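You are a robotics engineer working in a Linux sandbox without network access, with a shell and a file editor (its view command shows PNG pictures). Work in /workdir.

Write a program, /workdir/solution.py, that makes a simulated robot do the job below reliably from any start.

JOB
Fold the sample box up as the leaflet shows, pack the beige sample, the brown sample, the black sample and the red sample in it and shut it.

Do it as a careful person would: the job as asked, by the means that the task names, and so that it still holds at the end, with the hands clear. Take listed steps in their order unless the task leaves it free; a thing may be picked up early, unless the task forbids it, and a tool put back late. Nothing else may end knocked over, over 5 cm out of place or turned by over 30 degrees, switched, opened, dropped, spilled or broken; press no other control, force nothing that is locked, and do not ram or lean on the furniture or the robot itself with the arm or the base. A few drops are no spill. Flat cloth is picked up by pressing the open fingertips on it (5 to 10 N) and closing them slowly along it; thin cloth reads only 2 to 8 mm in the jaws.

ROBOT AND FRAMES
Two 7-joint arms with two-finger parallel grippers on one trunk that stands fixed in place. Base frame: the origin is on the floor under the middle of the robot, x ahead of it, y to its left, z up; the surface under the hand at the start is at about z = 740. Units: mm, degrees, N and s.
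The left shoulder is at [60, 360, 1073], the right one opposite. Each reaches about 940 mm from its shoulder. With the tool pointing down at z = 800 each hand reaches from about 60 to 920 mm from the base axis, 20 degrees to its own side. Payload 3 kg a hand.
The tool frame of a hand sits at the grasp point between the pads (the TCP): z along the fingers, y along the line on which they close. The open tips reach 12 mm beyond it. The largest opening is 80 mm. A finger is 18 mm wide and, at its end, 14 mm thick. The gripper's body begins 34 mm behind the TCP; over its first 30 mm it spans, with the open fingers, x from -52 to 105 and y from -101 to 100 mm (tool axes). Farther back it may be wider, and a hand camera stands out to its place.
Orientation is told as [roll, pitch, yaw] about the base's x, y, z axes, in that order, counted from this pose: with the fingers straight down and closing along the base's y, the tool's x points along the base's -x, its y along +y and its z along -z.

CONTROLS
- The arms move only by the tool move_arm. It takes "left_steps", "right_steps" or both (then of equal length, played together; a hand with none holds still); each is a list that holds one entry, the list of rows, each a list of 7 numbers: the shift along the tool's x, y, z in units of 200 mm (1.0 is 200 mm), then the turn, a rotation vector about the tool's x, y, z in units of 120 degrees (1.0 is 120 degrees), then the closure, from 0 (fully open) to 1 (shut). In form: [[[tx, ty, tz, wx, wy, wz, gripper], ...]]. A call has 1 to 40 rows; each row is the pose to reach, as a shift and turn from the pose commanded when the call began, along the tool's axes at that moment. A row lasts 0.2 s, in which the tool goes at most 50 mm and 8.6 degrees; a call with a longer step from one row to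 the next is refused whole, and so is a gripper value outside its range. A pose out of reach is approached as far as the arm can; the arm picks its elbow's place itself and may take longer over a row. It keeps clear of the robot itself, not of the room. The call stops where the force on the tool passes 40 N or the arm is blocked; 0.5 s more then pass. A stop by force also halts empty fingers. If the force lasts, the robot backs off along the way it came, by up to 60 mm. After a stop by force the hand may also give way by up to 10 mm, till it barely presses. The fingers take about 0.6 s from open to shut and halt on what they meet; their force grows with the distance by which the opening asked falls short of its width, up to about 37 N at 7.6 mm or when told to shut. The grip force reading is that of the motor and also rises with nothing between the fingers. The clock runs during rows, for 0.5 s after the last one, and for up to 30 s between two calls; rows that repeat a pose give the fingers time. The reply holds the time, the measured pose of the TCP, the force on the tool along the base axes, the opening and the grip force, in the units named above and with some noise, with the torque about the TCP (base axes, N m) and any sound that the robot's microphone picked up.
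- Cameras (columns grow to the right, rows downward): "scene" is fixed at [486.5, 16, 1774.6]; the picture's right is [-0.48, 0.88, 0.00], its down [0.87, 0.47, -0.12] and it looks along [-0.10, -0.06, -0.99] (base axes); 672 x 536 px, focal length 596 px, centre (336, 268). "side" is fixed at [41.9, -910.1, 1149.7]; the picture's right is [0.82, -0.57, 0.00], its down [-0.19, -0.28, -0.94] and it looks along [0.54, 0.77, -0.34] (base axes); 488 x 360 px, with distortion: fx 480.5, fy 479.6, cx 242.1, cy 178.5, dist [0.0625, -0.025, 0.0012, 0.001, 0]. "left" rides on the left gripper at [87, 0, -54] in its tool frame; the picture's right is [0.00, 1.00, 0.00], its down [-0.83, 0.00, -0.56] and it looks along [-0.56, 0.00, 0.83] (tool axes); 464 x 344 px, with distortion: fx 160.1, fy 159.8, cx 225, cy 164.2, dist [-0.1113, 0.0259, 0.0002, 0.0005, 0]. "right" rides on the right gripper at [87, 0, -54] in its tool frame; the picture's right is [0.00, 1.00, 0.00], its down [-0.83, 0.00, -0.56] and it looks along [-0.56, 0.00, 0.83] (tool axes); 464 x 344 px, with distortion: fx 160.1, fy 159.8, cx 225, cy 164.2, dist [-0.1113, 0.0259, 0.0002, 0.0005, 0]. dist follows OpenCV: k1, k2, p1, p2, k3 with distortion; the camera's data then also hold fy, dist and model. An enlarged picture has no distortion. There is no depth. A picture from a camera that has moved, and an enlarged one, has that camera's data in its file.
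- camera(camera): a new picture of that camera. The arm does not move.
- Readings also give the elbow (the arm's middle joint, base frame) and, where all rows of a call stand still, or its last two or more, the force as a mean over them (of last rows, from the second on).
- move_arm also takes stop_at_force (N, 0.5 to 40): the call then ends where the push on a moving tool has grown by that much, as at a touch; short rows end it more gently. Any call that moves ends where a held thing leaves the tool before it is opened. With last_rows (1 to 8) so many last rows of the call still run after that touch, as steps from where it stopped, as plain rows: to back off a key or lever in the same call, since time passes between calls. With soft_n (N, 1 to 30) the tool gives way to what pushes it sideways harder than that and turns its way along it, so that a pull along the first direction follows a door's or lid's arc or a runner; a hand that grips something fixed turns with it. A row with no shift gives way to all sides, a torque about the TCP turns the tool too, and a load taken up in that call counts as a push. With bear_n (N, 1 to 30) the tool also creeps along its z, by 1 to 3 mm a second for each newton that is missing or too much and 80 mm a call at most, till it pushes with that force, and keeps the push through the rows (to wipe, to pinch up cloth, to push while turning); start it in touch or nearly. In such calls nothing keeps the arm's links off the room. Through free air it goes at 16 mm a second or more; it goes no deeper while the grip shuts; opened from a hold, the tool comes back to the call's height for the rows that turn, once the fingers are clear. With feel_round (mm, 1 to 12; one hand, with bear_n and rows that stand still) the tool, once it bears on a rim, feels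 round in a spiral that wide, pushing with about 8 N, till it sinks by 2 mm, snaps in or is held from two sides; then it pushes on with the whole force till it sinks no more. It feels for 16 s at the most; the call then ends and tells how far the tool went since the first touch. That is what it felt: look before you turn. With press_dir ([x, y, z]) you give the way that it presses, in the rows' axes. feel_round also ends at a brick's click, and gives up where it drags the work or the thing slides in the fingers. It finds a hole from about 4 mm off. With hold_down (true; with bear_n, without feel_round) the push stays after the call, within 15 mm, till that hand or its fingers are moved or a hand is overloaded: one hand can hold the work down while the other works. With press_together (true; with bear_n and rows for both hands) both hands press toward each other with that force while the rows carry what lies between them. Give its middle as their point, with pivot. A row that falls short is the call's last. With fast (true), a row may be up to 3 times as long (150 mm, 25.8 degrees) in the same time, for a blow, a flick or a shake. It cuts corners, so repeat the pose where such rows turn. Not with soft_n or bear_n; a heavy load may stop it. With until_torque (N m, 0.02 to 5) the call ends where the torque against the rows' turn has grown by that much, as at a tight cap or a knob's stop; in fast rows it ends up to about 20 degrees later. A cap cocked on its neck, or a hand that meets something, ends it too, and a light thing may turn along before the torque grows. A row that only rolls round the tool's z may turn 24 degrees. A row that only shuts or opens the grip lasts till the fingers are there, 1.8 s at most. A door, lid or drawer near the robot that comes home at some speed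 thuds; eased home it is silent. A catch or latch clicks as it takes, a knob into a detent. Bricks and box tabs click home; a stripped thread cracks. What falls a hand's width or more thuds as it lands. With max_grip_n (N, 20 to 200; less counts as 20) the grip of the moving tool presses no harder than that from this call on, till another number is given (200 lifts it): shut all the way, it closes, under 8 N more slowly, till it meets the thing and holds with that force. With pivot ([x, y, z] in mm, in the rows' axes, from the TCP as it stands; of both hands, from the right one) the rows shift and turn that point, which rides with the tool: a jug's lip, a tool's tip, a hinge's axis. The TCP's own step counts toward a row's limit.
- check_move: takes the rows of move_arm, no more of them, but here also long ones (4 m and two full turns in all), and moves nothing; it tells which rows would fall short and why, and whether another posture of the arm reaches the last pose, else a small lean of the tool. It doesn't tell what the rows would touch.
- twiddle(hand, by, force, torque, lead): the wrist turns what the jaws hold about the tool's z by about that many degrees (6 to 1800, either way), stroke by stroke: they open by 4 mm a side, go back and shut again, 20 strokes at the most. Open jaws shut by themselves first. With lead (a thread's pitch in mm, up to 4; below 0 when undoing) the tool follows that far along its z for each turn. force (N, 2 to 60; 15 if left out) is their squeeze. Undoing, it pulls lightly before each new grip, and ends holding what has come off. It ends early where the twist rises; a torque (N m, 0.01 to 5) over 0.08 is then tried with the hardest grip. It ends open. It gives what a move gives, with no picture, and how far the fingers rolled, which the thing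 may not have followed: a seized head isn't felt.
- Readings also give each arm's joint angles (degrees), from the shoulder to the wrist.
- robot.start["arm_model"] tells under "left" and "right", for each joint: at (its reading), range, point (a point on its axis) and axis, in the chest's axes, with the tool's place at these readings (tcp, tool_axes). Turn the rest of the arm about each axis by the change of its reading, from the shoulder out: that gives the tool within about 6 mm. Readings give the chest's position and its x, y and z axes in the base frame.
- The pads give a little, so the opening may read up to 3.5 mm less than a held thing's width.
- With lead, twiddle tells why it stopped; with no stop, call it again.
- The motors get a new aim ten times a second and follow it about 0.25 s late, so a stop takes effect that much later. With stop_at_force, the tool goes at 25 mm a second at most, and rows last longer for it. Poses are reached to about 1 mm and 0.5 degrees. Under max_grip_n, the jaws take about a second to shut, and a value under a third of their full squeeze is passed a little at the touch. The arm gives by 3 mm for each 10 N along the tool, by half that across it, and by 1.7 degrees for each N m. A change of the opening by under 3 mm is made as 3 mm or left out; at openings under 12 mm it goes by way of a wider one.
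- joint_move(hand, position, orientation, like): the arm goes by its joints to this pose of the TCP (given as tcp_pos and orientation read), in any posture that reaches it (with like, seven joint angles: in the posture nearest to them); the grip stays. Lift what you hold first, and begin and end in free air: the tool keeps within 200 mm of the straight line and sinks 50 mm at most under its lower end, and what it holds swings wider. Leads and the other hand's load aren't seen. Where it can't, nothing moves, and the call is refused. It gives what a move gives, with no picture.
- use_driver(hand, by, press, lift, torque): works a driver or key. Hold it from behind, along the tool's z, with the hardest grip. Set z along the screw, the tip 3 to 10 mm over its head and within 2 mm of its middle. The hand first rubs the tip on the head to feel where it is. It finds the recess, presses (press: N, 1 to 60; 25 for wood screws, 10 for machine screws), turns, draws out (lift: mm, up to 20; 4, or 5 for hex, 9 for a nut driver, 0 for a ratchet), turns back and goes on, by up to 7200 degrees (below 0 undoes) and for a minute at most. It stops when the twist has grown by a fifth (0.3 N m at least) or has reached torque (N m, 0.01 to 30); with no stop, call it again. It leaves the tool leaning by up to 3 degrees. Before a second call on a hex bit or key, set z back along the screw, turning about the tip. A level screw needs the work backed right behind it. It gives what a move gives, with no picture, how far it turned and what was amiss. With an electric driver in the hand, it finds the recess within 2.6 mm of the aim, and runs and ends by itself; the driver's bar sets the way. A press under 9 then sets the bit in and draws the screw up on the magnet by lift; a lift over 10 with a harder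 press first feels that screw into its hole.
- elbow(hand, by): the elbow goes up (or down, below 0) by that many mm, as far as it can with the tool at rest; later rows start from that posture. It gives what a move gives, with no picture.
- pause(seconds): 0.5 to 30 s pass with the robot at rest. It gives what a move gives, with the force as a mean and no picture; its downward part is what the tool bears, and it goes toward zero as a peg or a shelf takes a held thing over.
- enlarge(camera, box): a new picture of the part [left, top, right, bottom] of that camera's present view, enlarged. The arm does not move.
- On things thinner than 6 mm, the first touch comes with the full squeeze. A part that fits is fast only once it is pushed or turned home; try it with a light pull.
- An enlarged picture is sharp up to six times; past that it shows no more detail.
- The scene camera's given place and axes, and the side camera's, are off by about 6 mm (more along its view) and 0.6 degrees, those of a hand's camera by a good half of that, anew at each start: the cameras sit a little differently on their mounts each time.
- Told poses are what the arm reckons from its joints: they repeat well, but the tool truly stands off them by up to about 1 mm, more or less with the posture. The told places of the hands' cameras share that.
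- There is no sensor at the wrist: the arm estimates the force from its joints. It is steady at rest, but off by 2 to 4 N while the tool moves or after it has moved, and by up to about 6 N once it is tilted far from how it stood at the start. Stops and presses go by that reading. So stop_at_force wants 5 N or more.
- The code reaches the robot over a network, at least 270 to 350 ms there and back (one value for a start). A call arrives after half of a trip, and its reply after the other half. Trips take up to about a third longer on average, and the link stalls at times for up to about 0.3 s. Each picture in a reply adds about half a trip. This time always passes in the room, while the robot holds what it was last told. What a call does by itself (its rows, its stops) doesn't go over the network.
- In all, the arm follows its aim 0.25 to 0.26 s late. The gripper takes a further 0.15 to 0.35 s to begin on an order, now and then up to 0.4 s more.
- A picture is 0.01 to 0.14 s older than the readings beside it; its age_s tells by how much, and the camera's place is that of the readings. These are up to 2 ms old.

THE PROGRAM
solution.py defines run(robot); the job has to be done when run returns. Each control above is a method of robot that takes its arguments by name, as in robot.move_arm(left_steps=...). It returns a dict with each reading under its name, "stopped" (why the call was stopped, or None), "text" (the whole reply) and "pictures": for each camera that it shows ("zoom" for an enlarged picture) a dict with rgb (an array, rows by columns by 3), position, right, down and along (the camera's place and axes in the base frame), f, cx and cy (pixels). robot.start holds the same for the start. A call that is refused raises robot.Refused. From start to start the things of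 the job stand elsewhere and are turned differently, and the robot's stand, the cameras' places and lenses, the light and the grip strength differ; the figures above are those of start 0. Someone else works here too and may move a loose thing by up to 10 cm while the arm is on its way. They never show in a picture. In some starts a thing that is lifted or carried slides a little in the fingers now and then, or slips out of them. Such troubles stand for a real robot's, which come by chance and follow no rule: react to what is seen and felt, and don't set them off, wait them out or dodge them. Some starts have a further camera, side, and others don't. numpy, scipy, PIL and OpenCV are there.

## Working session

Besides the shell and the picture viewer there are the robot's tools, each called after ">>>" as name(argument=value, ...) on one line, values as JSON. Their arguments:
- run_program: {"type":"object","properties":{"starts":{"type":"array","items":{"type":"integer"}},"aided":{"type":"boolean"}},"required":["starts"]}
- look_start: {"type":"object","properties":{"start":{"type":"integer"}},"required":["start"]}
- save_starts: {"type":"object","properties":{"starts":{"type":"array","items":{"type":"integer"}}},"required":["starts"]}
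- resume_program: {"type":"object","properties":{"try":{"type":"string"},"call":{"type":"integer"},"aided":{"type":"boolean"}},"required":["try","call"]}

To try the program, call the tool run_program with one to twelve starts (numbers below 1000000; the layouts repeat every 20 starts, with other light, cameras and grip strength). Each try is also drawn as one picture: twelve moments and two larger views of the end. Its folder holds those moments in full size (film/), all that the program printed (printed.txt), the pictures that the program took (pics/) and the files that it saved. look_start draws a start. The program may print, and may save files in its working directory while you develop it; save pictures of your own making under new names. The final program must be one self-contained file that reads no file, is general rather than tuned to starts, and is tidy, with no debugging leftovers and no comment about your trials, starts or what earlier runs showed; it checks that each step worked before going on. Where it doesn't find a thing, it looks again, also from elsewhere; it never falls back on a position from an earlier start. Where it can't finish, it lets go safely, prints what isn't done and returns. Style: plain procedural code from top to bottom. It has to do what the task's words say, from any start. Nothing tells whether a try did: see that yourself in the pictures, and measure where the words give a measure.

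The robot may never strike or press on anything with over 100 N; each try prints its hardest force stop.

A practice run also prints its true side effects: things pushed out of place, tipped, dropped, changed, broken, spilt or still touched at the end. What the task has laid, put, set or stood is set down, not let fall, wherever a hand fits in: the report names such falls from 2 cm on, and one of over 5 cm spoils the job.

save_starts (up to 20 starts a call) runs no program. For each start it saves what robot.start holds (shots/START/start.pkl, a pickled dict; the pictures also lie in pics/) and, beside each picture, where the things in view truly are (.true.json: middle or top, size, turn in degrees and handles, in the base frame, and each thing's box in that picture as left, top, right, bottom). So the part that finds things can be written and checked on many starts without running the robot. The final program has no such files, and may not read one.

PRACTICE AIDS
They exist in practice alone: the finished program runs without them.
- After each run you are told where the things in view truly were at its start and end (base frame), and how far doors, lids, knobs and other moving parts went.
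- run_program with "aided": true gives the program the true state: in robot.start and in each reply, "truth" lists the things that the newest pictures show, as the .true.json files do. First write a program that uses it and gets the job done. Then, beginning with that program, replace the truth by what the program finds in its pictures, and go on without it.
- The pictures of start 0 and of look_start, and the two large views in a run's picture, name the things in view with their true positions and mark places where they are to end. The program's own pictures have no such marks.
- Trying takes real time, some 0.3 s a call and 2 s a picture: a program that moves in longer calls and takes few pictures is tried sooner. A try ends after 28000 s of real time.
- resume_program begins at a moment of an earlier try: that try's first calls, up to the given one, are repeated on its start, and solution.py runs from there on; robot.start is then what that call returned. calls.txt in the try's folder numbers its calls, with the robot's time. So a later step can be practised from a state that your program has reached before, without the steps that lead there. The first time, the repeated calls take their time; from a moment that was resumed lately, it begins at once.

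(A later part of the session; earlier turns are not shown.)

>>> run_program(starts=[125,145,165,130,161,160,173], aided=true)

```text
start 125: the program ran to its end; ended at 778 s after 395 calls; force stops 1, the hardest at 40 N; side effects: none; picture: runs/069_start125/film.png
truly, at the start (base frame, mm): sample box middle [388.0, -197.0, 741.0], turned 174.0 degrees; sample middle [542.0, 206.0, 749.0], turned 38.0 degrees; sample box inside top [388.0, -199.0, 743.0], turned 174.0 degrees; sample middle [336.0, 262.0, 749.0], turned 175.0 degrees; sample middle [448.0, 137.0, 749.0], turned 74.0 degrees; sample middle [356.0, 118.0, 749.0], turned -160.0 degrees; sample box left side middle [498.0, -209.0, 741.0], turned to 0.0 degrees (shut 90.0, open 0.0); leaflet middle [706.0, -84.0, 873.0], turned -83.0 degrees; sample box left back ear middle [486.0, -313.0, 741.0], turned to 0.0 degrees (shut 90.0, open 0.0); sample box left front ear middle [509.0, -102.0, 741.0], turned to -0.0 degrees (shut 90.0, open 0.0); sample box back wall middle [377.0, -302.0, 741.0], turned to -0.0 degrees (shut 90.0, open 0.0); sample box left lid wing middle [465.0, -415.0, 741.0], turned to 0.0 degrees (shut 90.0, open 0.0); sample box inner wall middle [405.0, -40.0, 741.0], turned to 0.0 degrees (shut 90.0, open 0.0); sample box front wall middle [400.0, -93.0, 741.0], turned to -0.0 degrees (shut 90.0, open 0.0); sample box wall top middle [403.0, -66.0, 741.0], turned to -0.0 degrees (shut 90.0, open 0.0); sample box lid middle [366.0, -401.0, 741.0], turned to 0.0 degrees (shut 90.0, open 0.0)
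truly, at the end (base frame, mm): sample box middle [364.0, -28.0, 792.0], turned 179.0 degrees; sample middle [600.0, 250.0, 749.0], turned 38.0 degrees; sample box inside top [364.0, -30.0, 792.0], turned 179.0 degrees; sample middle [450.0, 300.0, 749.0], turned 175.0 degrees; sample middle [550.0, 350.0, 749.0], turned 74.0 degrees; sample middle [658.0, 352.0, 749.0], turned -160.0 degrees; sample box lid flap middle [359.0, -311.0, 742.0], turned to 0.4 degrees (shut 90.0, open 0.0); sample box left lid wing middle [461.0, -220.0, 742.0], turned to 0.5 degrees (shut 90.0, open 0.0); sample box left front ear middle [422.0, 19.0, 859.0], turned to 89.6 degrees (shut 90.0, open 0.0); sample box lid middle [361.0, -216.0, 742.0], turned to -0.4 degrees (shut 90.0, open 0.0); sample box front wall middle [365.0, 22.0, 861.0], turned to 89.4 degrees (shut 90.0, open 0.0); sample box inner wall middle [365.0, 16.0, 857.0], turned to 93.0 degrees (shut 90.0, open 0.0); sample box wall top middle [365.0, 5.0, 877.0], turned to 86.1 degrees (shut 90.0, open 0.0); sample box right front ear middle [308.0, 21.0, 858.0], turned to 89.6 degrees (shut 90.0, open 0.0); sample box right lid wing middle [261.0, -217.0, 742.0], turned to 0.6 degrees (shut 90.0, open 0.0); sample box left back ear middle [423.0, -107.0, 761.0], turned to 85.2 degrees (shut 90.0, open 0.0)
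truly, parts that move: sample box left side turns from 90 (shut) to 0 (open) degrees: 0 at the start, 0 to 150.3 on the way, 89.5 at the end; sample box left back ear turns from 90 (shut) to 0 (open) degrees: 0 at the start, -42.9 to 156.9 on the way, 85.2 at the end; sample box left front ear turns from 90 (shut) to 0 (open) degrees: -0 at the start, -43 to 158.5 on the way, 89.6 at the end; sample box back wall turns from 90 (shut) to 0 (open) degrees: -0 at the start, -0 to 88.3 on the way, 38.2 at the end; sample box left lid wing turns from 90 (shut) to 0 (open) degrees: 0 at the start, 0 to 0.7 on the way, 0.5 at the end; sample box inner wall turns from 90 (shut) to 0 (open) degrees: 0 at the start, 0 to 110 on the way, 93 at the end; sample box front wall turns from 90 (shut) to 0 (open) degrees: -0 at the start, -0 to 91.3 on the way, 89.4 at the end; sample box wall top turns from 90 (shut) to 0 (open) degrees: -0 at the start, -0.5 to 97.4 on the way, 86.1 at the end
fold a back ear in: the right hand does not reach
fold a front ear in: the left hand does not reach
fold the near wing: the left hand does not reach
fold the near wing: the left hand does not reach
fold the near wing: the left hand does not reach
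fold the near wing: the left hand does not reach
fold the near wing: the left hand does not reach
Stopped: could not fold the near wing.  Not done: folding the wings and the flap, packing the samples, shutting the lid.

start 145: the program ran to its end; ended at 991 s after 462 calls; force stops 0; side effects: none; picture: runs/069_start145/film.png
truly, at the start (base frame, mm): sample box middle [388.0, -197.0, 741.0], turned 174.0 degrees; sample middle [542.0, 206.0, 749.0], turned 38.0 degrees; sample box inside top [388.0, -199.0, 743.0], turned 174.0 degrees; sample middle [336.0, 262.0, 749.0], turned 175.0 degrees; sample middle [448.0, 137.0, 749.0], turned 74.0 degrees; sample middle [356.0, 118.0, 749.0], turned -160.0 degrees; sample box left side middle [498.0, -209.0, 741.0], turned to 0.0 degrees (shut 90.0, open 0.0); sample box left back ear middle [486.0, -313.0, 741.0], turned to 0.0 degrees (shut 90.0, open 0.0); leaflet middle [706.0, -83.0, 873.0], turned -83.0 degrees; sample box left front ear middle [509.0, -102.0, 741.0], turned to -0.0 degrees (shut 90.0, open 0.0); sample box back wall middle [377.0, -302.0, 741.0], turned to -0.0 degrees (shut 90.0, open 0.0); sample box inner wall middle [406.0, -39.0, 741.0], turned to 0.0 degrees (shut 90.0, open 0.0); sample box front wall middle [400.0, -92.0, 741.0], turned to -0.0 degrees (shut 90.0, open 0.0); sample box left lid wing middle [465.0, -415.0, 741.0], turned to 0.0 degrees (shut 90.0, open 0.0); sample box wall top middle [403.0, -66.0, 741.0], turned to -0.0 degrees (shut 90.0, open 0.0); sample box lid middle [366.0, -401.0, 741.0], turned to 0.0 degrees (shut 90.0, open 0.0)
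truly, at the end (base frame, mm): sample box middle [368.0, 0.0, 741.0], turned 179.0 degrees; sample middle [314.0, 8.0, 752.0], turned 89.0 degrees; sample box inside top [368.0, -2.0, 743.0], turned 179.0 degrees; sample middle [367.0, 6.0, 752.0], turned -91.0 degrees; sample middle [422.0, 6.0, 752.0], turned 90.0 degrees; sample middle [369.0, -52.0, 752.0], turned 180.0 degrees; sample box wall top middle [369.0, 78.0, 789.0], turned to 84.4 degrees (shut 90.0, open 0.0); sample box left front ear middle [426.0, 78.0, 765.0], turned to 89.6 degrees (shut 90.0, open 0.0); sample box front wall middle [369.0, 82.0, 765.0], turned to 89.4 degrees (shut 90.0, open 0.0); sample box inner wall middle [369.0, 74.0, 766.0], turned to 94.7 degrees (shut 90.0, open 0.0); sample box lid flap middle [369.0, 70.0, 767.0], turned to 86.3 degrees (shut 90.0, open 0.0); sample box right front ear middle [311.0, 79.0, 765.0], turned to 89.6 degrees (shut 90.0, open 0.0); sample box left side middle [454.0, -1.0, 765.0], turned to 89.7 degrees (shut 90.0, open 0.0); sample box left lid wing middle [450.0, -5.0, 769.0], turned to 90.6 degrees (shut 90.0, open 0.0); sample box lid middle [368.0, -7.0, 787.0], turned to 93.4 degrees (shut 90.0, open 0.0); sample box left back ear middle [427.0, -79.0, 765.0], turned to 89.4 degrees (shut 90.0, open 0.0)
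truly, parts that move: sample box left side turns from 90 (shut) to 0 (open) degrees: 0 at the start, 0 to 153.3 on the way, 89.7 at the end; sample box left back ear turns from 90 (shut) to 0 (open) degrees: 0 at the start, -53.7 to 156.5 on the way, 89.4 at the end; sample box left front ear turns from 90 (shut) to 0 (open) degrees: -0 at the start, -53.8 to 158.5 on the way, 89.6 at the end; sample box back wall turns from 90 (shut) to 0 (open) degrees: -0 at the start, -0 to 90.6 on the way, 87.4 at the end; sample box inner wall turns from 90 (shut) to 0 (open) degrees: 0 at the start, 0 to 108.5 on the way, 94.7 at the end; sample box front wall turns from 90 (shut) to 0 (open) degrees: -0 at the start, -0 to 90.6 on the way, 89.4 at the end; sample box left lid wing turns from 90 (shut) to 0 (open) degrees: 0 at the start, 0 to 153.9 on the way, 90.6 at the end; sample box wall top turns from 90 (shut) to 0 (open) degrees: -0 at the start, -0.3 to 97.2 on the way, 84.4 at the end
fold a front ear in: the left hand does not reach
fold the near wing: the left hand does not reach
The box is folded, packed and shut.

start 165: the program ran to its end; ended at 726 s after 375 calls; force stops 3, the hardest at 40 N; side effects: none; picture: runs/069_start165/film.png
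truly, at the start (base frame, mm): sample box middle [388.0, -197.0, 741.0], turned 174.0 degrees; sample middle [542.0, 206.0, 749.0], turned 38.0 degrees; sample box inside top [388.0, -199.0, 743.0], turned 174.0 degrees; sample middle [336.0, 262.0, 749.0], turned 175.0 degrees; sample middle [448.0, 137.0, 749.0], turned 74.0 degrees; sample middle [356.0, 118.0, 749.0], turned -160.0 degrees; leaflet middle [706.0, -83.0, 873.0], turned -83.0 degrees; sample box left side middle [498.0, -209.0, 741.0], turned to 0.0 degrees (shut 90.0, open 0.0); sample box left back ear middle [486.0, -313.0, 741.0], turned to 0.0 degrees (shut 90.0, open 0.0); sample box left front ear middle [509.0, -102.0, 741.0], turned to -0.0 degrees (shut 90.0, open 0.0); sample box left lid wing middle [465.0, -415.0, 741.0], turned to 0.0 degrees (shut 90.0, open 0.0); sample box back wall middle [377.0, -302.0, 741.0], turned to -0.0 degrees (shut 90.0, open 0.0); sample box front wall middle [400.0, -92.0, 741.0], turned to -0.0 degrees (shut 90.0, open 0.0); sample box lid middle [366.0, -401.0, 741.0], turned to 0.0 degrees (shut 90.0, open 0.0); sample box wall top middle [403.0, -66.0, 741.0], turned to -0.0 degrees (shut 90.0, open 0.0); sample box inner wall middle [406.0, -39.0, 741.0], turned to 0.0 degrees (shut 90.0, open 0.0)
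truly, at the end (base frame, mm): sample box middle [362.0, -30.0, 792.0], turned 180.0 degrees; sample middle [600.0, 249.0, 749.0], turned 38.0 degrees; sample box inside top [362.0, -33.0, 792.0], turned 180.0 degrees; sample middle [450.0, 300.0, 749.0], turned 175.0 degrees; sample middle [550.0, 350.0, 749.0], turned 74.0 degrees; sample middle [660.0, 348.0, 749.0], turned -160.0 degrees; sample box lid flap middle [361.0, -314.0, 742.0], turned to 0.4 degrees (shut 90.0, open 0.0); sample box left lid wing middle [462.0, -222.0, 742.0], turned to 0.6 degrees (shut 90.0, open 0.0); sample box left front ear middle [419.0, 17.0, 859.0], turned to 89.6 degrees (shut 90.0, open 0.0); sample box lid middle [361.0, -218.0, 742.0], turned to -0.3 degrees (shut 90.0, open 0.0); sample box front wall middle [362.0, 19.0, 861.0], turned to 89.4 degrees (shut 90.0, open 0.0); sample box inner wall middle [362.0, 14.0, 857.0], turned to 90.7 degrees (shut 90.0, open 0.0); sample box wall top middle [362.0, 2.0, 877.0], turned to 88.4 degrees (shut 90.0, open 0.0); sample box right front ear middle [304.0, 17.0, 859.0], turned to 89.6 degrees (shut 90.0, open 0.0); sample box right lid wing middle [261.0, -221.0, 742.0], turned to 0.7 degrees (shut 90.0, open 0.0); sample box left back ear middle [422.0, -108.0, 761.0], turned to 85.5 degrees (shut 90.0, open 0.0)
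truly, parts that move: sample box left side turns from 90 (shut) to 0 (open) degrees: 0 at the start, 0 to 155.4 on the way, 89.7 at the end; sample box left back ear turns from 90 (shut) to 0 (open) degrees: 0 at the start, -61.4 to 159.4 on the way, 85.5 at the end; sample box left front ear turns from 90 (shut) to 0 (open) degrees: -0 at the start, -59.8 to 156.5 on the way, 89.6 at the end; sample box left lid wing turns from 90 (shut) to 0 (open) degrees: 0 at the start, 0 to 0.8 on the way, 0.6 at the end; sample box back wall turns from 90 (shut) to 0 (open) degrees: -0 at the start, -0 to 87.9 on the way, 38.2 at the end; sample box front wall turns from 90 (shut) to 0 (open) degrees: -0 at the start, -0 to 90.6 on the way, 89.4 at the end; sample box lid turns from 90 (shut) to 0 (open) degrees: 0 at the start, -0.3 to 0 on the way, -0.3 at the end; sample box wall top turns from 90 (shut) to 0 (open) degrees: -0 at the start, -0.4 to 97.9 on the way, 88.4 at the end
fold a front ear in: the left hand does not reach
fold the near wing: the left hand does not reach
fold the near wing: the left hand does not reach
fold the near wing: the left hand does not reach
fold the near wing: the left hand does not reach
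fold the near wing: the left hand does not reach
Stopped: could not fold the near wing.  Not done: folding the wings and the flap, packing the samples, shutting the lid.

start 130: the program ran to its end; ended at 817 s after 379 calls; force stops 5, the hardest at 40 N; side effects: none; picture: runs/069_start130/film.png
truly, at the start (base frame, mm): sample box middle [433.0, -218.0, 741.0], turned 162.0 degrees; sample middle [584.0, 112.0, 749.0], turned -11.0 degrees; sample box inside top [432.0, -220.0, 743.0], turned 162.0 degrees; sample middle [447.0, 320.0, 749.0], turned -104.0 degrees; sample middle [462.0, 149.0, 749.0], turned -7.0 degrees; sample middle [339.0, 40.0, 749.0], turned -68.0 degrees; sample box left side middle [538.0, -252.0, 741.0], turned to 0.0 degrees (shut 90.0, open 0.0); sample box left front ear middle [570.0, -149.0, 741.0], turned to -0.0 degrees (shut 90.0, open 0.0); sample box left back ear middle [505.0, -351.0, 741.0], turned to 0.0 degrees (shut 90.0, open 0.0); sample box front wall middle [465.0, -118.0, 741.0], turned to -0.0 degrees (shut 90.0, open 0.0); leaflet middle [815.0, -184.0, 873.0], turned -82.0 degrees; sample box wall top middle [473.0, -92.0, 741.0], turned to -0.0 degrees (shut 90.0, open 0.0); sample box back wall middle [400.0, -318.0, 741.0], turned to -0.0 degrees (shut 90.0, open 0.0); sample box inner wall middle [481.0, -67.0, 741.0], turned to 0.0 degrees (shut 90.0, open 0.0); sample box left lid wing middle [464.0, -447.0, 741.0], turned to 0.0 degrees (shut 90.0, open 0.0); sample box right side middle [328.0, -184.0, 741.0], turned to 0.0 degrees (shut 90.0, open 0.0)
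truly, at the end (base frame, mm): sample box middle [454.0, -44.0, 790.0], turned 177.0 degrees; sample middle [680.0, 151.0, 749.0], turned -12.0 degrees; sample box inside top [454.0, -47.0, 790.0], turned 177.0 degrees; sample middle [447.0, 320.0, 749.0], turned -104.0 degrees; sample middle [561.0, 281.0, 749.0], turned -7.0 degrees; sample middle [673.0, 256.0, 749.0], turned -69.0 degrees; sample box lid flap middle [437.0, -329.0, 742.0], turned to 0.6 degrees (shut 90.0, open 0.0); sample box left lid wing middle [524.0, -241.0, 760.0], turned to 91.2 degrees (shut 90.0, open 0.0); sample box lid middle [443.0, -233.0, 742.0], turned to -0.3 degrees (shut 90.0, open 0.0); sample box right lid wing middle [363.0, -232.0, 760.0], turned to 95.2 degrees (shut 90.0, open 0.0); sample box left back ear middle [510.0, -126.0, 761.0], turned to 85.3 degrees (shut 90.0, open 0.0); sample box front wall middle [457.0, 7.0, 858.0], turned to 89.4 degrees (shut 90.0, open 0.0); sample box back wall middle [449.0, -134.0, 742.0], turned to 36.8 degrees (shut 90.0, open 0.0); sample box wall top middle [456.0, -9.0, 875.0], turned to 89.3 degrees (shut 90.0, open 0.0); sample box right front ear middle [400.0, 8.0, 856.0], turned to 89.6 degrees (shut 90.0, open 0.0); sample box inner wall middle [457.0, 1.0, 854.0], turned to 89.9 degrees (shut 90.0, open 0.0)
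truly, parts that move: sample box left side turns from 90 (shut) to 0 (open) degrees: 0 at the start, 0 to 151.5 on the way, 89.7 at the end; sample box left front ear turns from 90 (shut) to 0 (open) degrees: -0 at the start, -47.2 to 155.9 on the way, 89.6 at the end; sample box left back ear turns from 90 (shut) to 0 (open) degrees: 0 at the start, -47.2 to 156 on the way, 85.3 at the end; sample box front wall turns from 90 (shut) to 0 (open) degrees: -0 at the start, -0 to 90.8 on the way, 89.4 at the end; sample box wall top turns from 90 (shut) to 0 (open) degrees: -0 at the start, -0.4 to 97.3 on the way, 89.3 at the end; sample box back wall turns from 90 (shut) to 0 (open) degrees: -0 at the start, -0 to 88 on the way, 36.8 at the end; sample box inner wall turns from 90 (shut) to 0 (open) degrees: 0 at the start, 0 to 108.8 on the way, 89.9 at the end; sample box left lid wing turns from 90 (shut) to 0 (open) degrees: 0 at the start, 0 to 154.4 on the way, 91.2 at the end
lock the front wall: stopped in row 3 (left hand): the force on the tool passed its limit at 40 N (the readings are from after the stop); the commanded pose is now the measured one
fold the flap: stopped in row 4 (right hand): the force on the tool passed its limit at 40 N (the readings are from after the stop); the commanded pose is now the measured one
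fold the flap: the box was not seen clearly
fold the flap: the box was not seen clearly
fold the flap: the box was not seen clearly
fold the flap: the box was not seen clearly
Stopped: could not fold the flap.  Not done: folding the wings and the flap, packing the samples, shutting the lid.

start 161: the program ran to its end; ended at 993 s after 467 calls; force stops 5, the hardest at 40 N; side effects: none; picture: runs/069_start161/film.png
truly, at the start (base frame, mm): sample box middle [358.0, -285.0, 741.0], turned -177.0 degrees; sample middle [443.0, -17.0, 749.0], turned -157.0 degrees; sample box inside top [358.0, -287.0, 743.0], turned -177.0 degrees; sample middle [361.0, 87.0, 749.0], turned -63.0 degrees; sample middle [345.0, 219.0, 749.0], turned 116.0 degrees; sample middle [609.0, 140.0, 749.0], turned 36.0 degrees; sample box left side middle [468.0, -280.0, 741.0], turned to 0.0 degrees (shut 90.0, open 0.0); sample box left back ear middle [473.0, -384.0, 741.0], turned to 0.0 degrees (shut 90.0, open 0.0); sample box left front ear middle [463.0, -172.0, 741.0], turned to -0.0 degrees (shut 90.0, open 0.0); leaflet middle [734.0, -181.0, 873.0], turned -90.0 degrees; sample box back wall middle [363.0, -390.0, 741.0], turned to -0.0 degrees (shut 90.0, open 0.0); sample box front wall middle [353.0, -180.0, 741.0], turned to -0.0 degrees (shut 90.0, open 0.0); sample box wall top middle [352.0, -153.0, 741.0], turned to -0.0 degrees (shut 90.0, open 0.0); sample box left lid wing middle [468.0, -488.0, 741.0], turned to 0.0 degrees (shut 90.0, open 0.0); sample box inner wall middle [351.0, -126.0, 741.0], turned to 0.0 degrees (shut 90.0, open 0.0); sample box lid middle [368.0, -490.0, 741.0], turned to 0.0 degrees (shut 90.0, open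 0.0)
truly, at the end (base frame, mm): sample box middle [397.0, -13.0, 741.0], turned -179.0 degrees; sample middle [344.0, -6.0, 752.0], turned -89.0 degrees; sample box inside top [397.0, -15.0, 743.0], turned -179.0 degrees; sample middle [397.0, -4.0, 752.0], turned -89.0 degrees; sample middle [450.0, -3.0, 752.0], turned 91.0 degrees; sample middle [398.0, -65.0, 752.0], turned 1.0 degrees; sample box wall top middle [395.0, 66.0, 789.0], turned to 85.4 degrees (shut 90.0, open 0.0); sample box left front ear middle [453.0, 67.0, 765.0], turned to 89.6 degrees (shut 90.0, open 0.0); sample box front wall middle [395.0, 69.0, 765.0], turned to 89.4 degrees (shut 90.0, open 0.0); sample box inner wall middle [395.0, 62.0, 766.0], turned to 93.7 degrees (shut 90.0, open 0.0); sample box lid flap middle [395.0, 57.0, 767.0], turned to 86.1 degrees (shut 90.0, open 0.0); sample box right front ear middle [338.0, 64.0, 765.0], turned to 89.6 degrees (shut 90.0, open 0.0); leaflet middle [734.0, -181.0, 873.0], turned -90.0 degrees; sample box left side middle [484.0, -11.0, 765.0], turned to 89.8 degrees (shut 90.0, open 0.0); sample box left lid wing middle [479.0, -15.0, 769.0], turned to 91.5 degrees (shut 90.0, open 0.0); sample box lid middle [397.0, -20.0, 787.0], turned to 93.5 degrees (shut 90.0, open 0.0)
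truly, parts that move: sample box left side turns from 90 (shut) to 0 (open) degrees: 0 at the start, 0 to 153.2 on the way, 89.8 at the end; sample box left back ear turns from 90 (shut) to 0 (open) degrees: 0 at the start, -53.4 to 157.6 on the way, 89.4 at the end; sample box left front ear turns from 90 (shut) to 0 (open) degrees: -0 at the start, -53.4 to 153.5 on the way, 89.6 at the end; sample box back wall turns from 90 (shut) to 0 (open) degrees: -0 at the start, -0 to 90.6 on the way, 87.4 at the end; sample box front wall turns from 90 (shut) to 0 (open) degrees: -0 at the start, -0 to 90.8 on the way, 89.4 at the end; sample box wall top turns from 90 (shut) to 0 (open) degrees: -0 at the start, -0.5 to 98.1 on the way, 85.4 at the end; sample box left lid wing turns from 90 (shut) to 0 (open) degrees: 0 at the start, 0 to 155.2 on the way, 91.5 at the end; sample box inner wall turns from 90 (shut) to 0 (open) degrees: 0 at the start, 0 to 109.2 on the way, 93.7 at the end
move the brown sample aside: the sample slipped out of the fingers
pack the beige sample: the sample slipped out of the fingers
The box is folded, packed and shut.

start 160: the program ran to its end; ended at 905 s after 409 calls; force stops 0; side effects: none; picture: runs/069_start160/film.png
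truly, at the start (base frame, mm): sample box middle [405.0, -167.0, 741.0], turned -169.0 degrees; sample middle [653.0, 170.0, 749.0], turned -1.0 degrees; sample box inside top [406.0, -168.0, 743.0], turned -169.0 degrees; sample middle [431.0, 160.0, 749.0], turned -92.0 degrees; sample middle [575.0, 78.0, 749.0], turned 35.0 degrees; sample middle [629.0, -69.0, 749.0], turned -152.0 degrees; sample box left back ear middle [533.0, -248.0, 741.0], turned to 0.0 degrees (shut 90.0, open 0.0); sample box back wall middle [426.0, -270.0, 741.0], turned to -0.0 degrees (shut 90.0, open 0.0); sample box left lid wing middle [544.0, -352.0, 741.0], turned to 0.0 degrees (shut 90.0, open 0.0); sample box lid middle [445.0, -368.0, 741.0], turned to 0.0 degrees (shut 90.0, open 0.0); leaflet middle [727.0, -374.0, 873.0], turned -98.0 degrees; sample box left side middle [513.0, -145.0, 741.0], turned to 0.0 degrees (shut 90.0, open 0.0); sample box lid flap middle [464.0, -462.0, 741.0], turned to 0.0 degrees (shut 90.0, open 0.0); sample box right back ear middle [318.0, -291.0, 741.0], turned to 0.0 degrees (shut 90.0, open 0.0); sample box right lid wing middle [348.0, -390.0, 741.0], turned to 0.0 degrees (shut 90.0, open 0.0); sample box right side middle [297.0, -188.0, 741.0], turned to 0.0 degrees (shut 90.0, open 0.0)
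truly, at the end (base frame, mm): sample box middle [412.0, -12.0, 741.0], turned -179.0 degrees; sample middle [358.0, -4.0, 752.0], turned 92.0 degrees; sample box inside top [412.0, -14.0, 743.0], turned -179.0 degrees; sample middle [411.0, -5.0, 752.0], turned -89.0 degrees; sample middle [466.0, -3.0, 752.0], turned 91.0 degrees; sample middle [412.0, -63.0, 752.0], turned -180.0 degrees; leaflet middle [727.0, -374.0, 873.0], turned -98.0 degrees; sample box wall top middle [411.0, 67.0, 789.0], turned to 86.5 degrees (shut 90.0, open 0.0); sample box left front ear middle [468.0, 67.0, 765.0], turned to 89.6 degrees (shut 90.0, open 0.0); sample box front wall middle [411.0, 70.0, 765.0], turned to 89.4 degrees (shut 90.0, open 0.0); sample box inner wall middle [411.0, 63.0, 766.0], turned to 92.6 degrees (shut 90.0, open 0.0); sample box lid flap middle [411.0, 58.0, 765.0], turned to 85.4 degrees (shut 90.0, open 0.0); sample box right front ear middle [354.0, 66.0, 765.0], turned to 89.6 degrees (shut 90.0, open 0.0); sample box lid middle [412.0, -19.0, 786.0], turned to 94.2 degrees (shut 90.0, open 0.0); sample box left side middle [499.0, -11.0, 765.0], turned to 89.6 degrees (shut 90.0, open 0.0); sample box left lid wing middle [494.0, -15.0, 768.0], turned to 90.0 degrees (shut 90.0, open 0.0)
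truly, parts that move: sample box left back ear turns from 90 (shut) to 0 (open) degrees: 0 at the start, -47.4 to 158.5 on the way, 89.4 at the end; sample box back wall turns from 90 (shut) to 0 (open) degrees: -0 at the start, -0 to 90.6 on the way, 87.4 at the end; sample box left lid wing turns from 90 (shut) to 0 (open) degrees: 0 at the start, 0 to 152.6 on the way, 90 at the end; sample box lid turns from 90 (shut) to 0 (open) degrees: 0 at the start, -0.7 to 94.4 on the way, 94.2 at the end; sample box left side turns from 90 (shut) to 0 (open) degrees: 0 at the start, 0 to 151.6 on the way, 89.6 at the end; sample box lid flap turns from 90 (shut) to 0 (open) degrees: 0 at the start, 0 to 131.3 on the way, 85.4 at the end; sample box right back ear turns from 90 (shut) to 0 (open) degrees: 0 at the start, -59.8 to 158 on the way, 89.4 at the end; sample box right lid wing turns from 90 (shut) to 0 (open) degrees: 0 at the start, 0 to 157.5 on the way, 92.9 at the end
The box is folded, packed and shut.

start 173: the program ran to its end; ended at 930 s after 422 calls; force stops 2, the hardest at 44 N; side effects: none; picture: runs/069_start173/film.png
truly, at the start (base frame, mm): sample box middle [532.0, -254.0, 741.0], turned -177.0 degrees; sample middle [401.0, 0.0, 749.0], turned 82.0 degrees; sample box inside top [532.0, -255.0, 743.0], turned -177.0 degrees; sample middle [296.0, -169.0, 749.0], turned -83.0 degrees; sample middle [512.0, 185.0, 749.0], turned 21.0 degrees; sample middle [522.0, 97.0, 749.0], turned 40.0 degrees; sample box back wall middle [536.0, -359.0, 741.0], turned to -0.0 degrees (shut 90.0, open 0.0); sample box right back ear middle [427.0, -363.0, 741.0], turned to 0.0 degrees (shut 90.0, open 0.0); sample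 box right side middle [421.0, -259.0, 741.0], turned to 0.0 degrees (shut 90.0, open 0.0); sample box lid middle [541.0, -459.0, 741.0], turned to 0.0 degrees (shut 90.0, open 0.0); sample box right lid wing middle [441.0, -466.0, 741.0], turned to 0.0 degrees (shut 90.0, open 0.0); sample box inner wall middle [524.0, -95.0, 741.0], turned to 0.0 degrees (shut 90.0, open 0.0); sample box left back ear middle [646.0, -353.0, 741.0], turned to 0.0 degrees (shut 90.0, open 0.0); sample box left side middle [642.0, -249.0, 741.0], turned to 0.0 degrees (shut 90.0, open 0.0); sample box wall top middle [525.0, -122.0, 741.0], turned to -0.0 degrees (shut 90.0, open 0.0); sample box left lid wing middle [641.0, -457.0, 741.0], turned to 0.0 degrees (shut 90.0, open 0.0)
truly, at the end (base frame, mm): sample box middle [435.0, -14.0, 741.0], turned -179.0 degrees; sample middle [381.0, -6.0, 752.0], turned 90.0 degrees; sample box inside top [435.0, -16.0, 743.0], turned -179.0 degrees; sample middle [434.0, -6.0, 752.0], turned -89.0 degrees; sample middle [490.0, -6.0, 752.0], turned 90.0 degrees; sample middle [436.0, -66.0, 752.0], turned 1.0 degrees; sample box wall top middle [434.0, 64.0, 789.0], turned to 81.5 degrees (shut 90.0, open 0.0); sample box front wall middle [434.0, 68.0, 765.0], turned to 89.5 degrees (shut 90.0, open 0.0); sample box left front ear middle [491.0, 65.0, 765.0], turned to 89.6 degrees (shut 90.0, open 0.0); sample box inner wall middle [434.0, 60.0, 766.0], turned to 97.6 degrees (shut 90.0, open 0.0); sample box lid flap middle [434.0, 56.0, 772.0], turned to 87.5 degrees (shut 90.0, open 0.0); sample box right front ear middle [376.0, 63.0, 765.0], turned to 89.6 degrees (shut 90.0, open 0.0); sample box lid middle [435.0, -21.0, 790.0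], turned to 91.9 degrees (shut 90.0, open 0.0); leaflet middle [797.0, -260.0, 873.0], turned -78.0 degrees; sample box back wall middle [437.0, -97.0, 765.0], turned to 87.2 degrees (shut 90.0, open 0.0); sample box left lid wing middle [517.0, -17.0, 772.0], turned to 90.1 degrees (shut 90.0, open 0.0)
truly, parts that move: sample box back wall turns from 90 (shut) to 0 (open) degrees: -0 at the start, -0.1 to 90.6 on the way, 87.2 at the end; sample box right back ear turns from 90 (shut) to 0 (open) degrees: 0 at the start, -53.6 to 155.6 on the way, 89.4 at the end; sample box right side turns from 90 (shut) to 0 (open) degrees: 0 at the start, 0 to 153.2 on the way, 89.7 at the end; sample box lid turns from 90 (shut) to 0 (open) degrees: 0 at the start, -0.7 to 92.9 on the way, 91.9 at the end; sample box right lid wing turns from 90 (shut) to 0 (open) degrees: 0 at the start, 0 to 156.6 on the way, 92.4 at the end; sample box inner wall turns from 90 (shut) to 0 (open) degrees: 0 at the start, 0 to 109.4 on the way, 97.6 at the end; sample box left back ear turns from 90 (shut) to 0 (open) degrees: 0 at the start, -39.2 to 155.2 on the way, 89.4 at the end; sample box left side turns from 90 (shut) to 0 (open) degrees: 0 at the start, 0 to 149.4 on the way, 89.5 at the end
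The box is folded, packed and shut.
```

```bash
cd /workdir && for s in 125 145 165; do echo "== $s"; grep -n "out of reach\|^work\|PRINT" runs/069_start$s/log.txt | cut -c1-330 | head -14; done; echo; awk '/stage 5/{f=1} f' runs/069_start165/log.txt | head -32 | cut -c1-260
```

```text
== 125
86:work [365. -2. 0.] cam [-2.18 0.34 5.67 -0.44 -0.04 0.29] [-1.07 -4.1 -3.9 -0.39 -0.4 0.19]
129:[133] fold_ear:1062 277.6 R[-24.1 -187. 141.6] F[3 -1 0] w27.0 lF[2 1 28] | right hand out of reach, approached as far as the arm can: row 2 (row 2: the arm would meet the robot's body; short by 22.0 mm and 1.0 degrees)
130:PRINT fold a back ear in: the right hand does not reach
183:[183] fold_ear:1062 382.9 L[-81. 121.3 106.8] F[0 0 0] w79.5 rF[1 -2 29] | left hand out of reach, approached as far as the arm can: row 5 (row 5: the arm would meet the robot's body; short by 21.0 mm and 1.0 degrees)
184:PRINT fold a front ear in: the left hand does not reach
286:[275] crease:1024 597.6 L[-96.4 -191.2 132.1] F[-1 0 0] w0.0 rF[-1 0 28] | tilt=39 left hand out of reach, approached as far as the arm can: row 4 (row 4: the arm would meet the other arm; short by 23.0 mm and 0.0 degrees)
287:PRINT fold the near wing: the left hand does not reach
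289:[277] withdraw:276 600.3 L[-96.3 -185.4 216.6] F[-2 1 -1] w0.0 rF[-2 -1 28] | tilt=39 left hand out of reach, approached as far as the arm can: row 2 (row 2: the arm would meet the other arm; short by 13.0 mm and 0.0 degrees)
291:[279] withdraw:276 602.8 R[16.9 -280.2 48.3] F[-1 -1 -2] w0.0 | tilt=38 box[-2.1 1.3 0.1] right hand out of reach, approached as far as the arm can: row 1 (row 1: the arm would meet the other arm; short by 26.0 mm and 0.0 degrees)
292:[280] withdraw:271 603.8 R[17.2 -280.2 49.1] F[-1 -1 -2] w0.0 | tilt=38 box[-2.1 1.3 0.1] right hand out of reach, approached as far as the arm can: row 1 (row 1: the arm would meet the other arm; short by 39.0 mm and 0.0 degrees)
293:[281] withdraw:276 605.1 R[17.1 -280.2 49.1] F[-1 -1 -2] w0.0 | tilt=38 box[-2.1 1.3 0.1] right hand out of reach, approached as far as the arm can: row 1 (row 1: the arm would meet the other arm; short by 36.0 mm and 0.0 degrees)
294:[282] withdraw:276 606.3 L[-95.9 -185.8 217.3] F[-1 1 -1] w0.0 | tilt=38 box[-2.1 1.3 0.1] left hand out of reach, approached as far as the arm can: row 1 (row 1: the arm would meet the other arm; short by 13.0 mm and 0.0 degrees)
315:[298] crease:1024 637.4 L[-97.7 -191.6 131. ] F[0 1 -1] w0.0 rF[0 0 28] | tilt=38 box[-1.7 1.9 0.2] left hand out of reach, approached as far as the arm can: row 4 (row 4: the arm would meet the other arm; short by 22.0 mm and 0.0 degrees)
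316:PRINT fold the near wing: the left hand does not reach
== 145
93:work [365. -2. 0.] cam [0.13 1.57 -2.33 -0.26 0.45 0.44] [3.4 -2.79 -5.2 -0.32 -0.1 -0.26]
177:[178] fold_ear:1062 356.9 L[-80.3 121.1 106.4] F[0 0 0] w80.0 rF[2 4 27] | left hand out of reach, approached as far as the arm can: row 5 (row 5: the arm would meet the robot's body; short by 21.0 mm and 1.0 degrees)
178:PRINT fold a front ear in: the left hand does not reach
283:[273] crease:1024 571.0 L[-96.9 -191.2 131.6] F[0 0 1] w0.0 rF[1 4 28] | tilt=39 box[-1.2 2.4 0.3] left hand out of reach, approached as far as the arm can: row 4 (row 4: the arm would meet the other arm; short by 22.0 mm and 0.0 degrees)
284:PRINT fold the near wing: the left hand does not reach
471:PRINT The box is folded, packed and shut.
== 165
91:work [365. -2. 0.] cam [-0.18 -0.58 -4.84 -0.22 0.05 0.04] [7.41 1.38 5.18 -0.22 -0.58 0.29]
176:[177] fold_ear:1062 357.3 L[-82. 120.5 106.2] F[1 0 -1] w79.9 rF[1 -3 28] | left hand out of reach, approached as far as the arm can: row 5 (row 5: the arm would meet the robot's body; short by 20.0 mm and 1.0 degrees)
177:PRINT fold a front ear in: the left hand does not reach
277:[267] crease:1024 561.0 L[-98.8 -191.3 130.1] F[-2 0 -2] w0.0 rF[3 -1 27] | tilt=39 left hand out of reach, approached as far as the arm can: row 4 (row 4: the arm would meet the other arm; short by 21.0 mm and 0.0 degrees)
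278:PRINT fold the near wing: the left hand does not reach
300:[284] crease:1024 597.0 L[-39.8 -152.9 173.3] F[-2 0 -2] w0.0 rF[-2 2 28] | tilt=39 box[-2.9 0.5 0.7] left hand out of reach, approached as far as the arm can: row 2 (row 2: the arm would meet the other arm; short by 26.0 mm and 0.0 degrees)
301:PRINT fold the near wing: the left hand does not reach
302:[285] withdraw:271 598.0 L[-40.1 -152.7 173.5] F[-2 -1 -2] w0.0 rF[-2 1 28] | tilt=39 box[-2.9 0.5 0.7] left hand out of reach, approached as far as the arm can: row 1 (row 1: the arm would meet the other arm; short by 40.0 mm and 0.0 degrees)
303:[286] withdraw:276 599.1 L[-40.1 -152.7 173.5] F[-2 -1 -2] w0.0 rF[-2 1 28] | tilt=39 box[-2.9 0.5 0.7] left hand out of reach, approached as far as the arm can: row 1 (row 1: the arm would meet the other arm; short by 28.0 mm and 0.0 degrees)
326:[304] crease:1024 636.5 L[-58.6 -164.4 160.4] F[-1 -2 -1] w0.0 rF[3 0 30] | tilt=38 box[-2. -0.3 0.4] left hand out of reach, approached as far as the arm can: row 3 (row 3: the arm would meet the other arm; short by 39.0 mm and 0.0 degrees)
327:PRINT fold the near wing: the left hand does not reach
328:[305] withdraw:271 637.6 L[-58. -164.2 164.3] F[-1 -2 -2] w0.0 rF[3 0 30] | tilt=38 box[-2. -0.3 0.4] left hand out of reach, approached as far as the arm can: row 1 (row 1: the arm would meet the other arm; short by 36.0 mm and 0.0 degrees)
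329:[306] withdraw:276 638.6 L[-58.1 -164.3 164.3] F[-1 -2 -2] w0.0 rF[3 0 29] | tilt=38 box[-2. -0.3 0.4] left hand out of reach, approached as far as the arm can: row 1 (row 1: the arm would meet the other arm; short by 33.0 mm and 0.0 degrees)
352:[324] crease:1024 676.1 L[-62.8 -168.3 156.9] F[-2 -1 -2] w0.0 rF[0 0 29] | tilt=38 box[-2.4 0.1 0.5] left hand out of reach, approached as far as the arm can: row 3 (row 3: the arm would meet the other arm; short by 32.0 mm and 0.0 degrees)

==== stage 5 call 253
[254] withdraw:276 531.8 L[106. 330.2 231. ] F[-2 -2 -2] w79.5 | tilt=39 
[255] see_how_it_rests:1192 joint 534.5 L[0.1 -30.7 229.9] F[-3 0 -2] w79.5 q[-36 39 94 131 -46 62 -5] | tilt=39 
BEND floor 39.0 bw 0.0 true 39.3 z 793.0 [362.5 -9.8 -0.2] None
[257] withdraw:276 538.7 L[105.6 331.8 230.3] F[-3 -2 -1] w79.5 | tilt=39 
REFUSED joint_move hold_down it found no way there; nothing moved
REFUSED joint_move hold_down it found no way there; nothing moved
[258] hold_down:969 joint 545.0 R[19.7 -268. 79.3] F[2 -1 1] w0.0 q[35 -1 -20 165 58 21 -131] | tilt=39 
[259] LOC r [363.4 -9. -0.5] err [0.4 1.4 -0.5] hits 115 0.92
[260] hold_down:971 547.2 R[20.3 -270. 9.8] F[2 0 2] w0.0 | tilt=39 
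[261] hold_down:973 549.1 R[20.2 -269.6 5.3] F[-5 0 36] w0.0 | tilt=39 
[262] press_down:261 550.7 R[20.2 -269.6 5.4] F[-4 0 29] w0.0 | tilt=39 
[263] press_down:261 552.4 R[20.3 -269.6 5.4] F[2 -1 28] w0.0 | tilt=39 
[264] inspect:985 joint 555.7 L[0.5 -129.8 200.6] F[-2 0 -2] w79.5 q[-15 47 80 120 -54 54 2] rF[3 0 28] | tilt=39 
[265] inspect:985 557.7 L[-0. -129.3 200.2] F[-1 -1 -2] w0.0 rF[3 -1 28] | tilt=39 
[266] LOC l [364.5 -10.8 -0.3] err [1.5 -0.4 -0.3] hits 86 1.00
REFUSED joint_move crease it found no way there; nothing moved
REFUSED joint_move crease it found no way there; nothing moved
REFUSED joint_move crease it found no way there; nothing moved
[267] crease:1024 561.0 L[-98.8 -191.3 130.1] F[-2 0 -2] w0.0 rF[3 -1 27] | tilt=39 left hand out of reach, approached as far as the arm can: row 4 (row 4: the arm would meet the other arm; short by 21.0 mm and 0.0 degrees)
PRINT fold the near wing: the left hand does not reach
[268] withdraw:271 562.2 L[-99. -186.5 170.4] F[-3 0 -4] w0.0 rF[2 -1 27] | tilt=39 
[269] withdraw:276 566.8 L[104.8 328.2 230.8] F[-2 0 -2] w0.0 rF[2 -1 27] | tilt=39 
[270] withdraw:271 568.0 R[15.9 -281. 34.9] F[4 0 1] w0.0 | tilt=39 box[-2.5 -0.6 0.3] 
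[271] withdraw:276 570.7 R[108. -405. 230.6] F[2 0 2] w0.0 | tilt=39 box[-2.5 -0.6 0.3] 
[272] see_how_it_rests:1192 joint 574.2 L[0. -29.8 229.9] F[0 -1 -3] w0.0 q[-35 40 94 130 -47 63 -4] | tilt=39 
[273] see_how_it_rests:1192 575.8 L[0.1 -29.8 229.9] F[0 -1 -2] w79.9 | tilt=39 
BEND floor 38.7 bw 0.0 true 38.8 z 793.0 [361.9 -10.6 -0.3] None
[275] withdraw:276 579.8 L[106.1 331.3 228.9] F[-3 -1 -2] w79.9 | tilt=39 
REFUSED joint_move hold_down it found no way there; nothing moved
REFUSED joint_move hold_down it found no way there; nothing moved
[276] hold_down:969 joint 583.0 R[19.6 -268.2 79.9] F[2 -1 2] w0.0 q[59 -2 -45 165 57 21 -131] | tilt=39 
```

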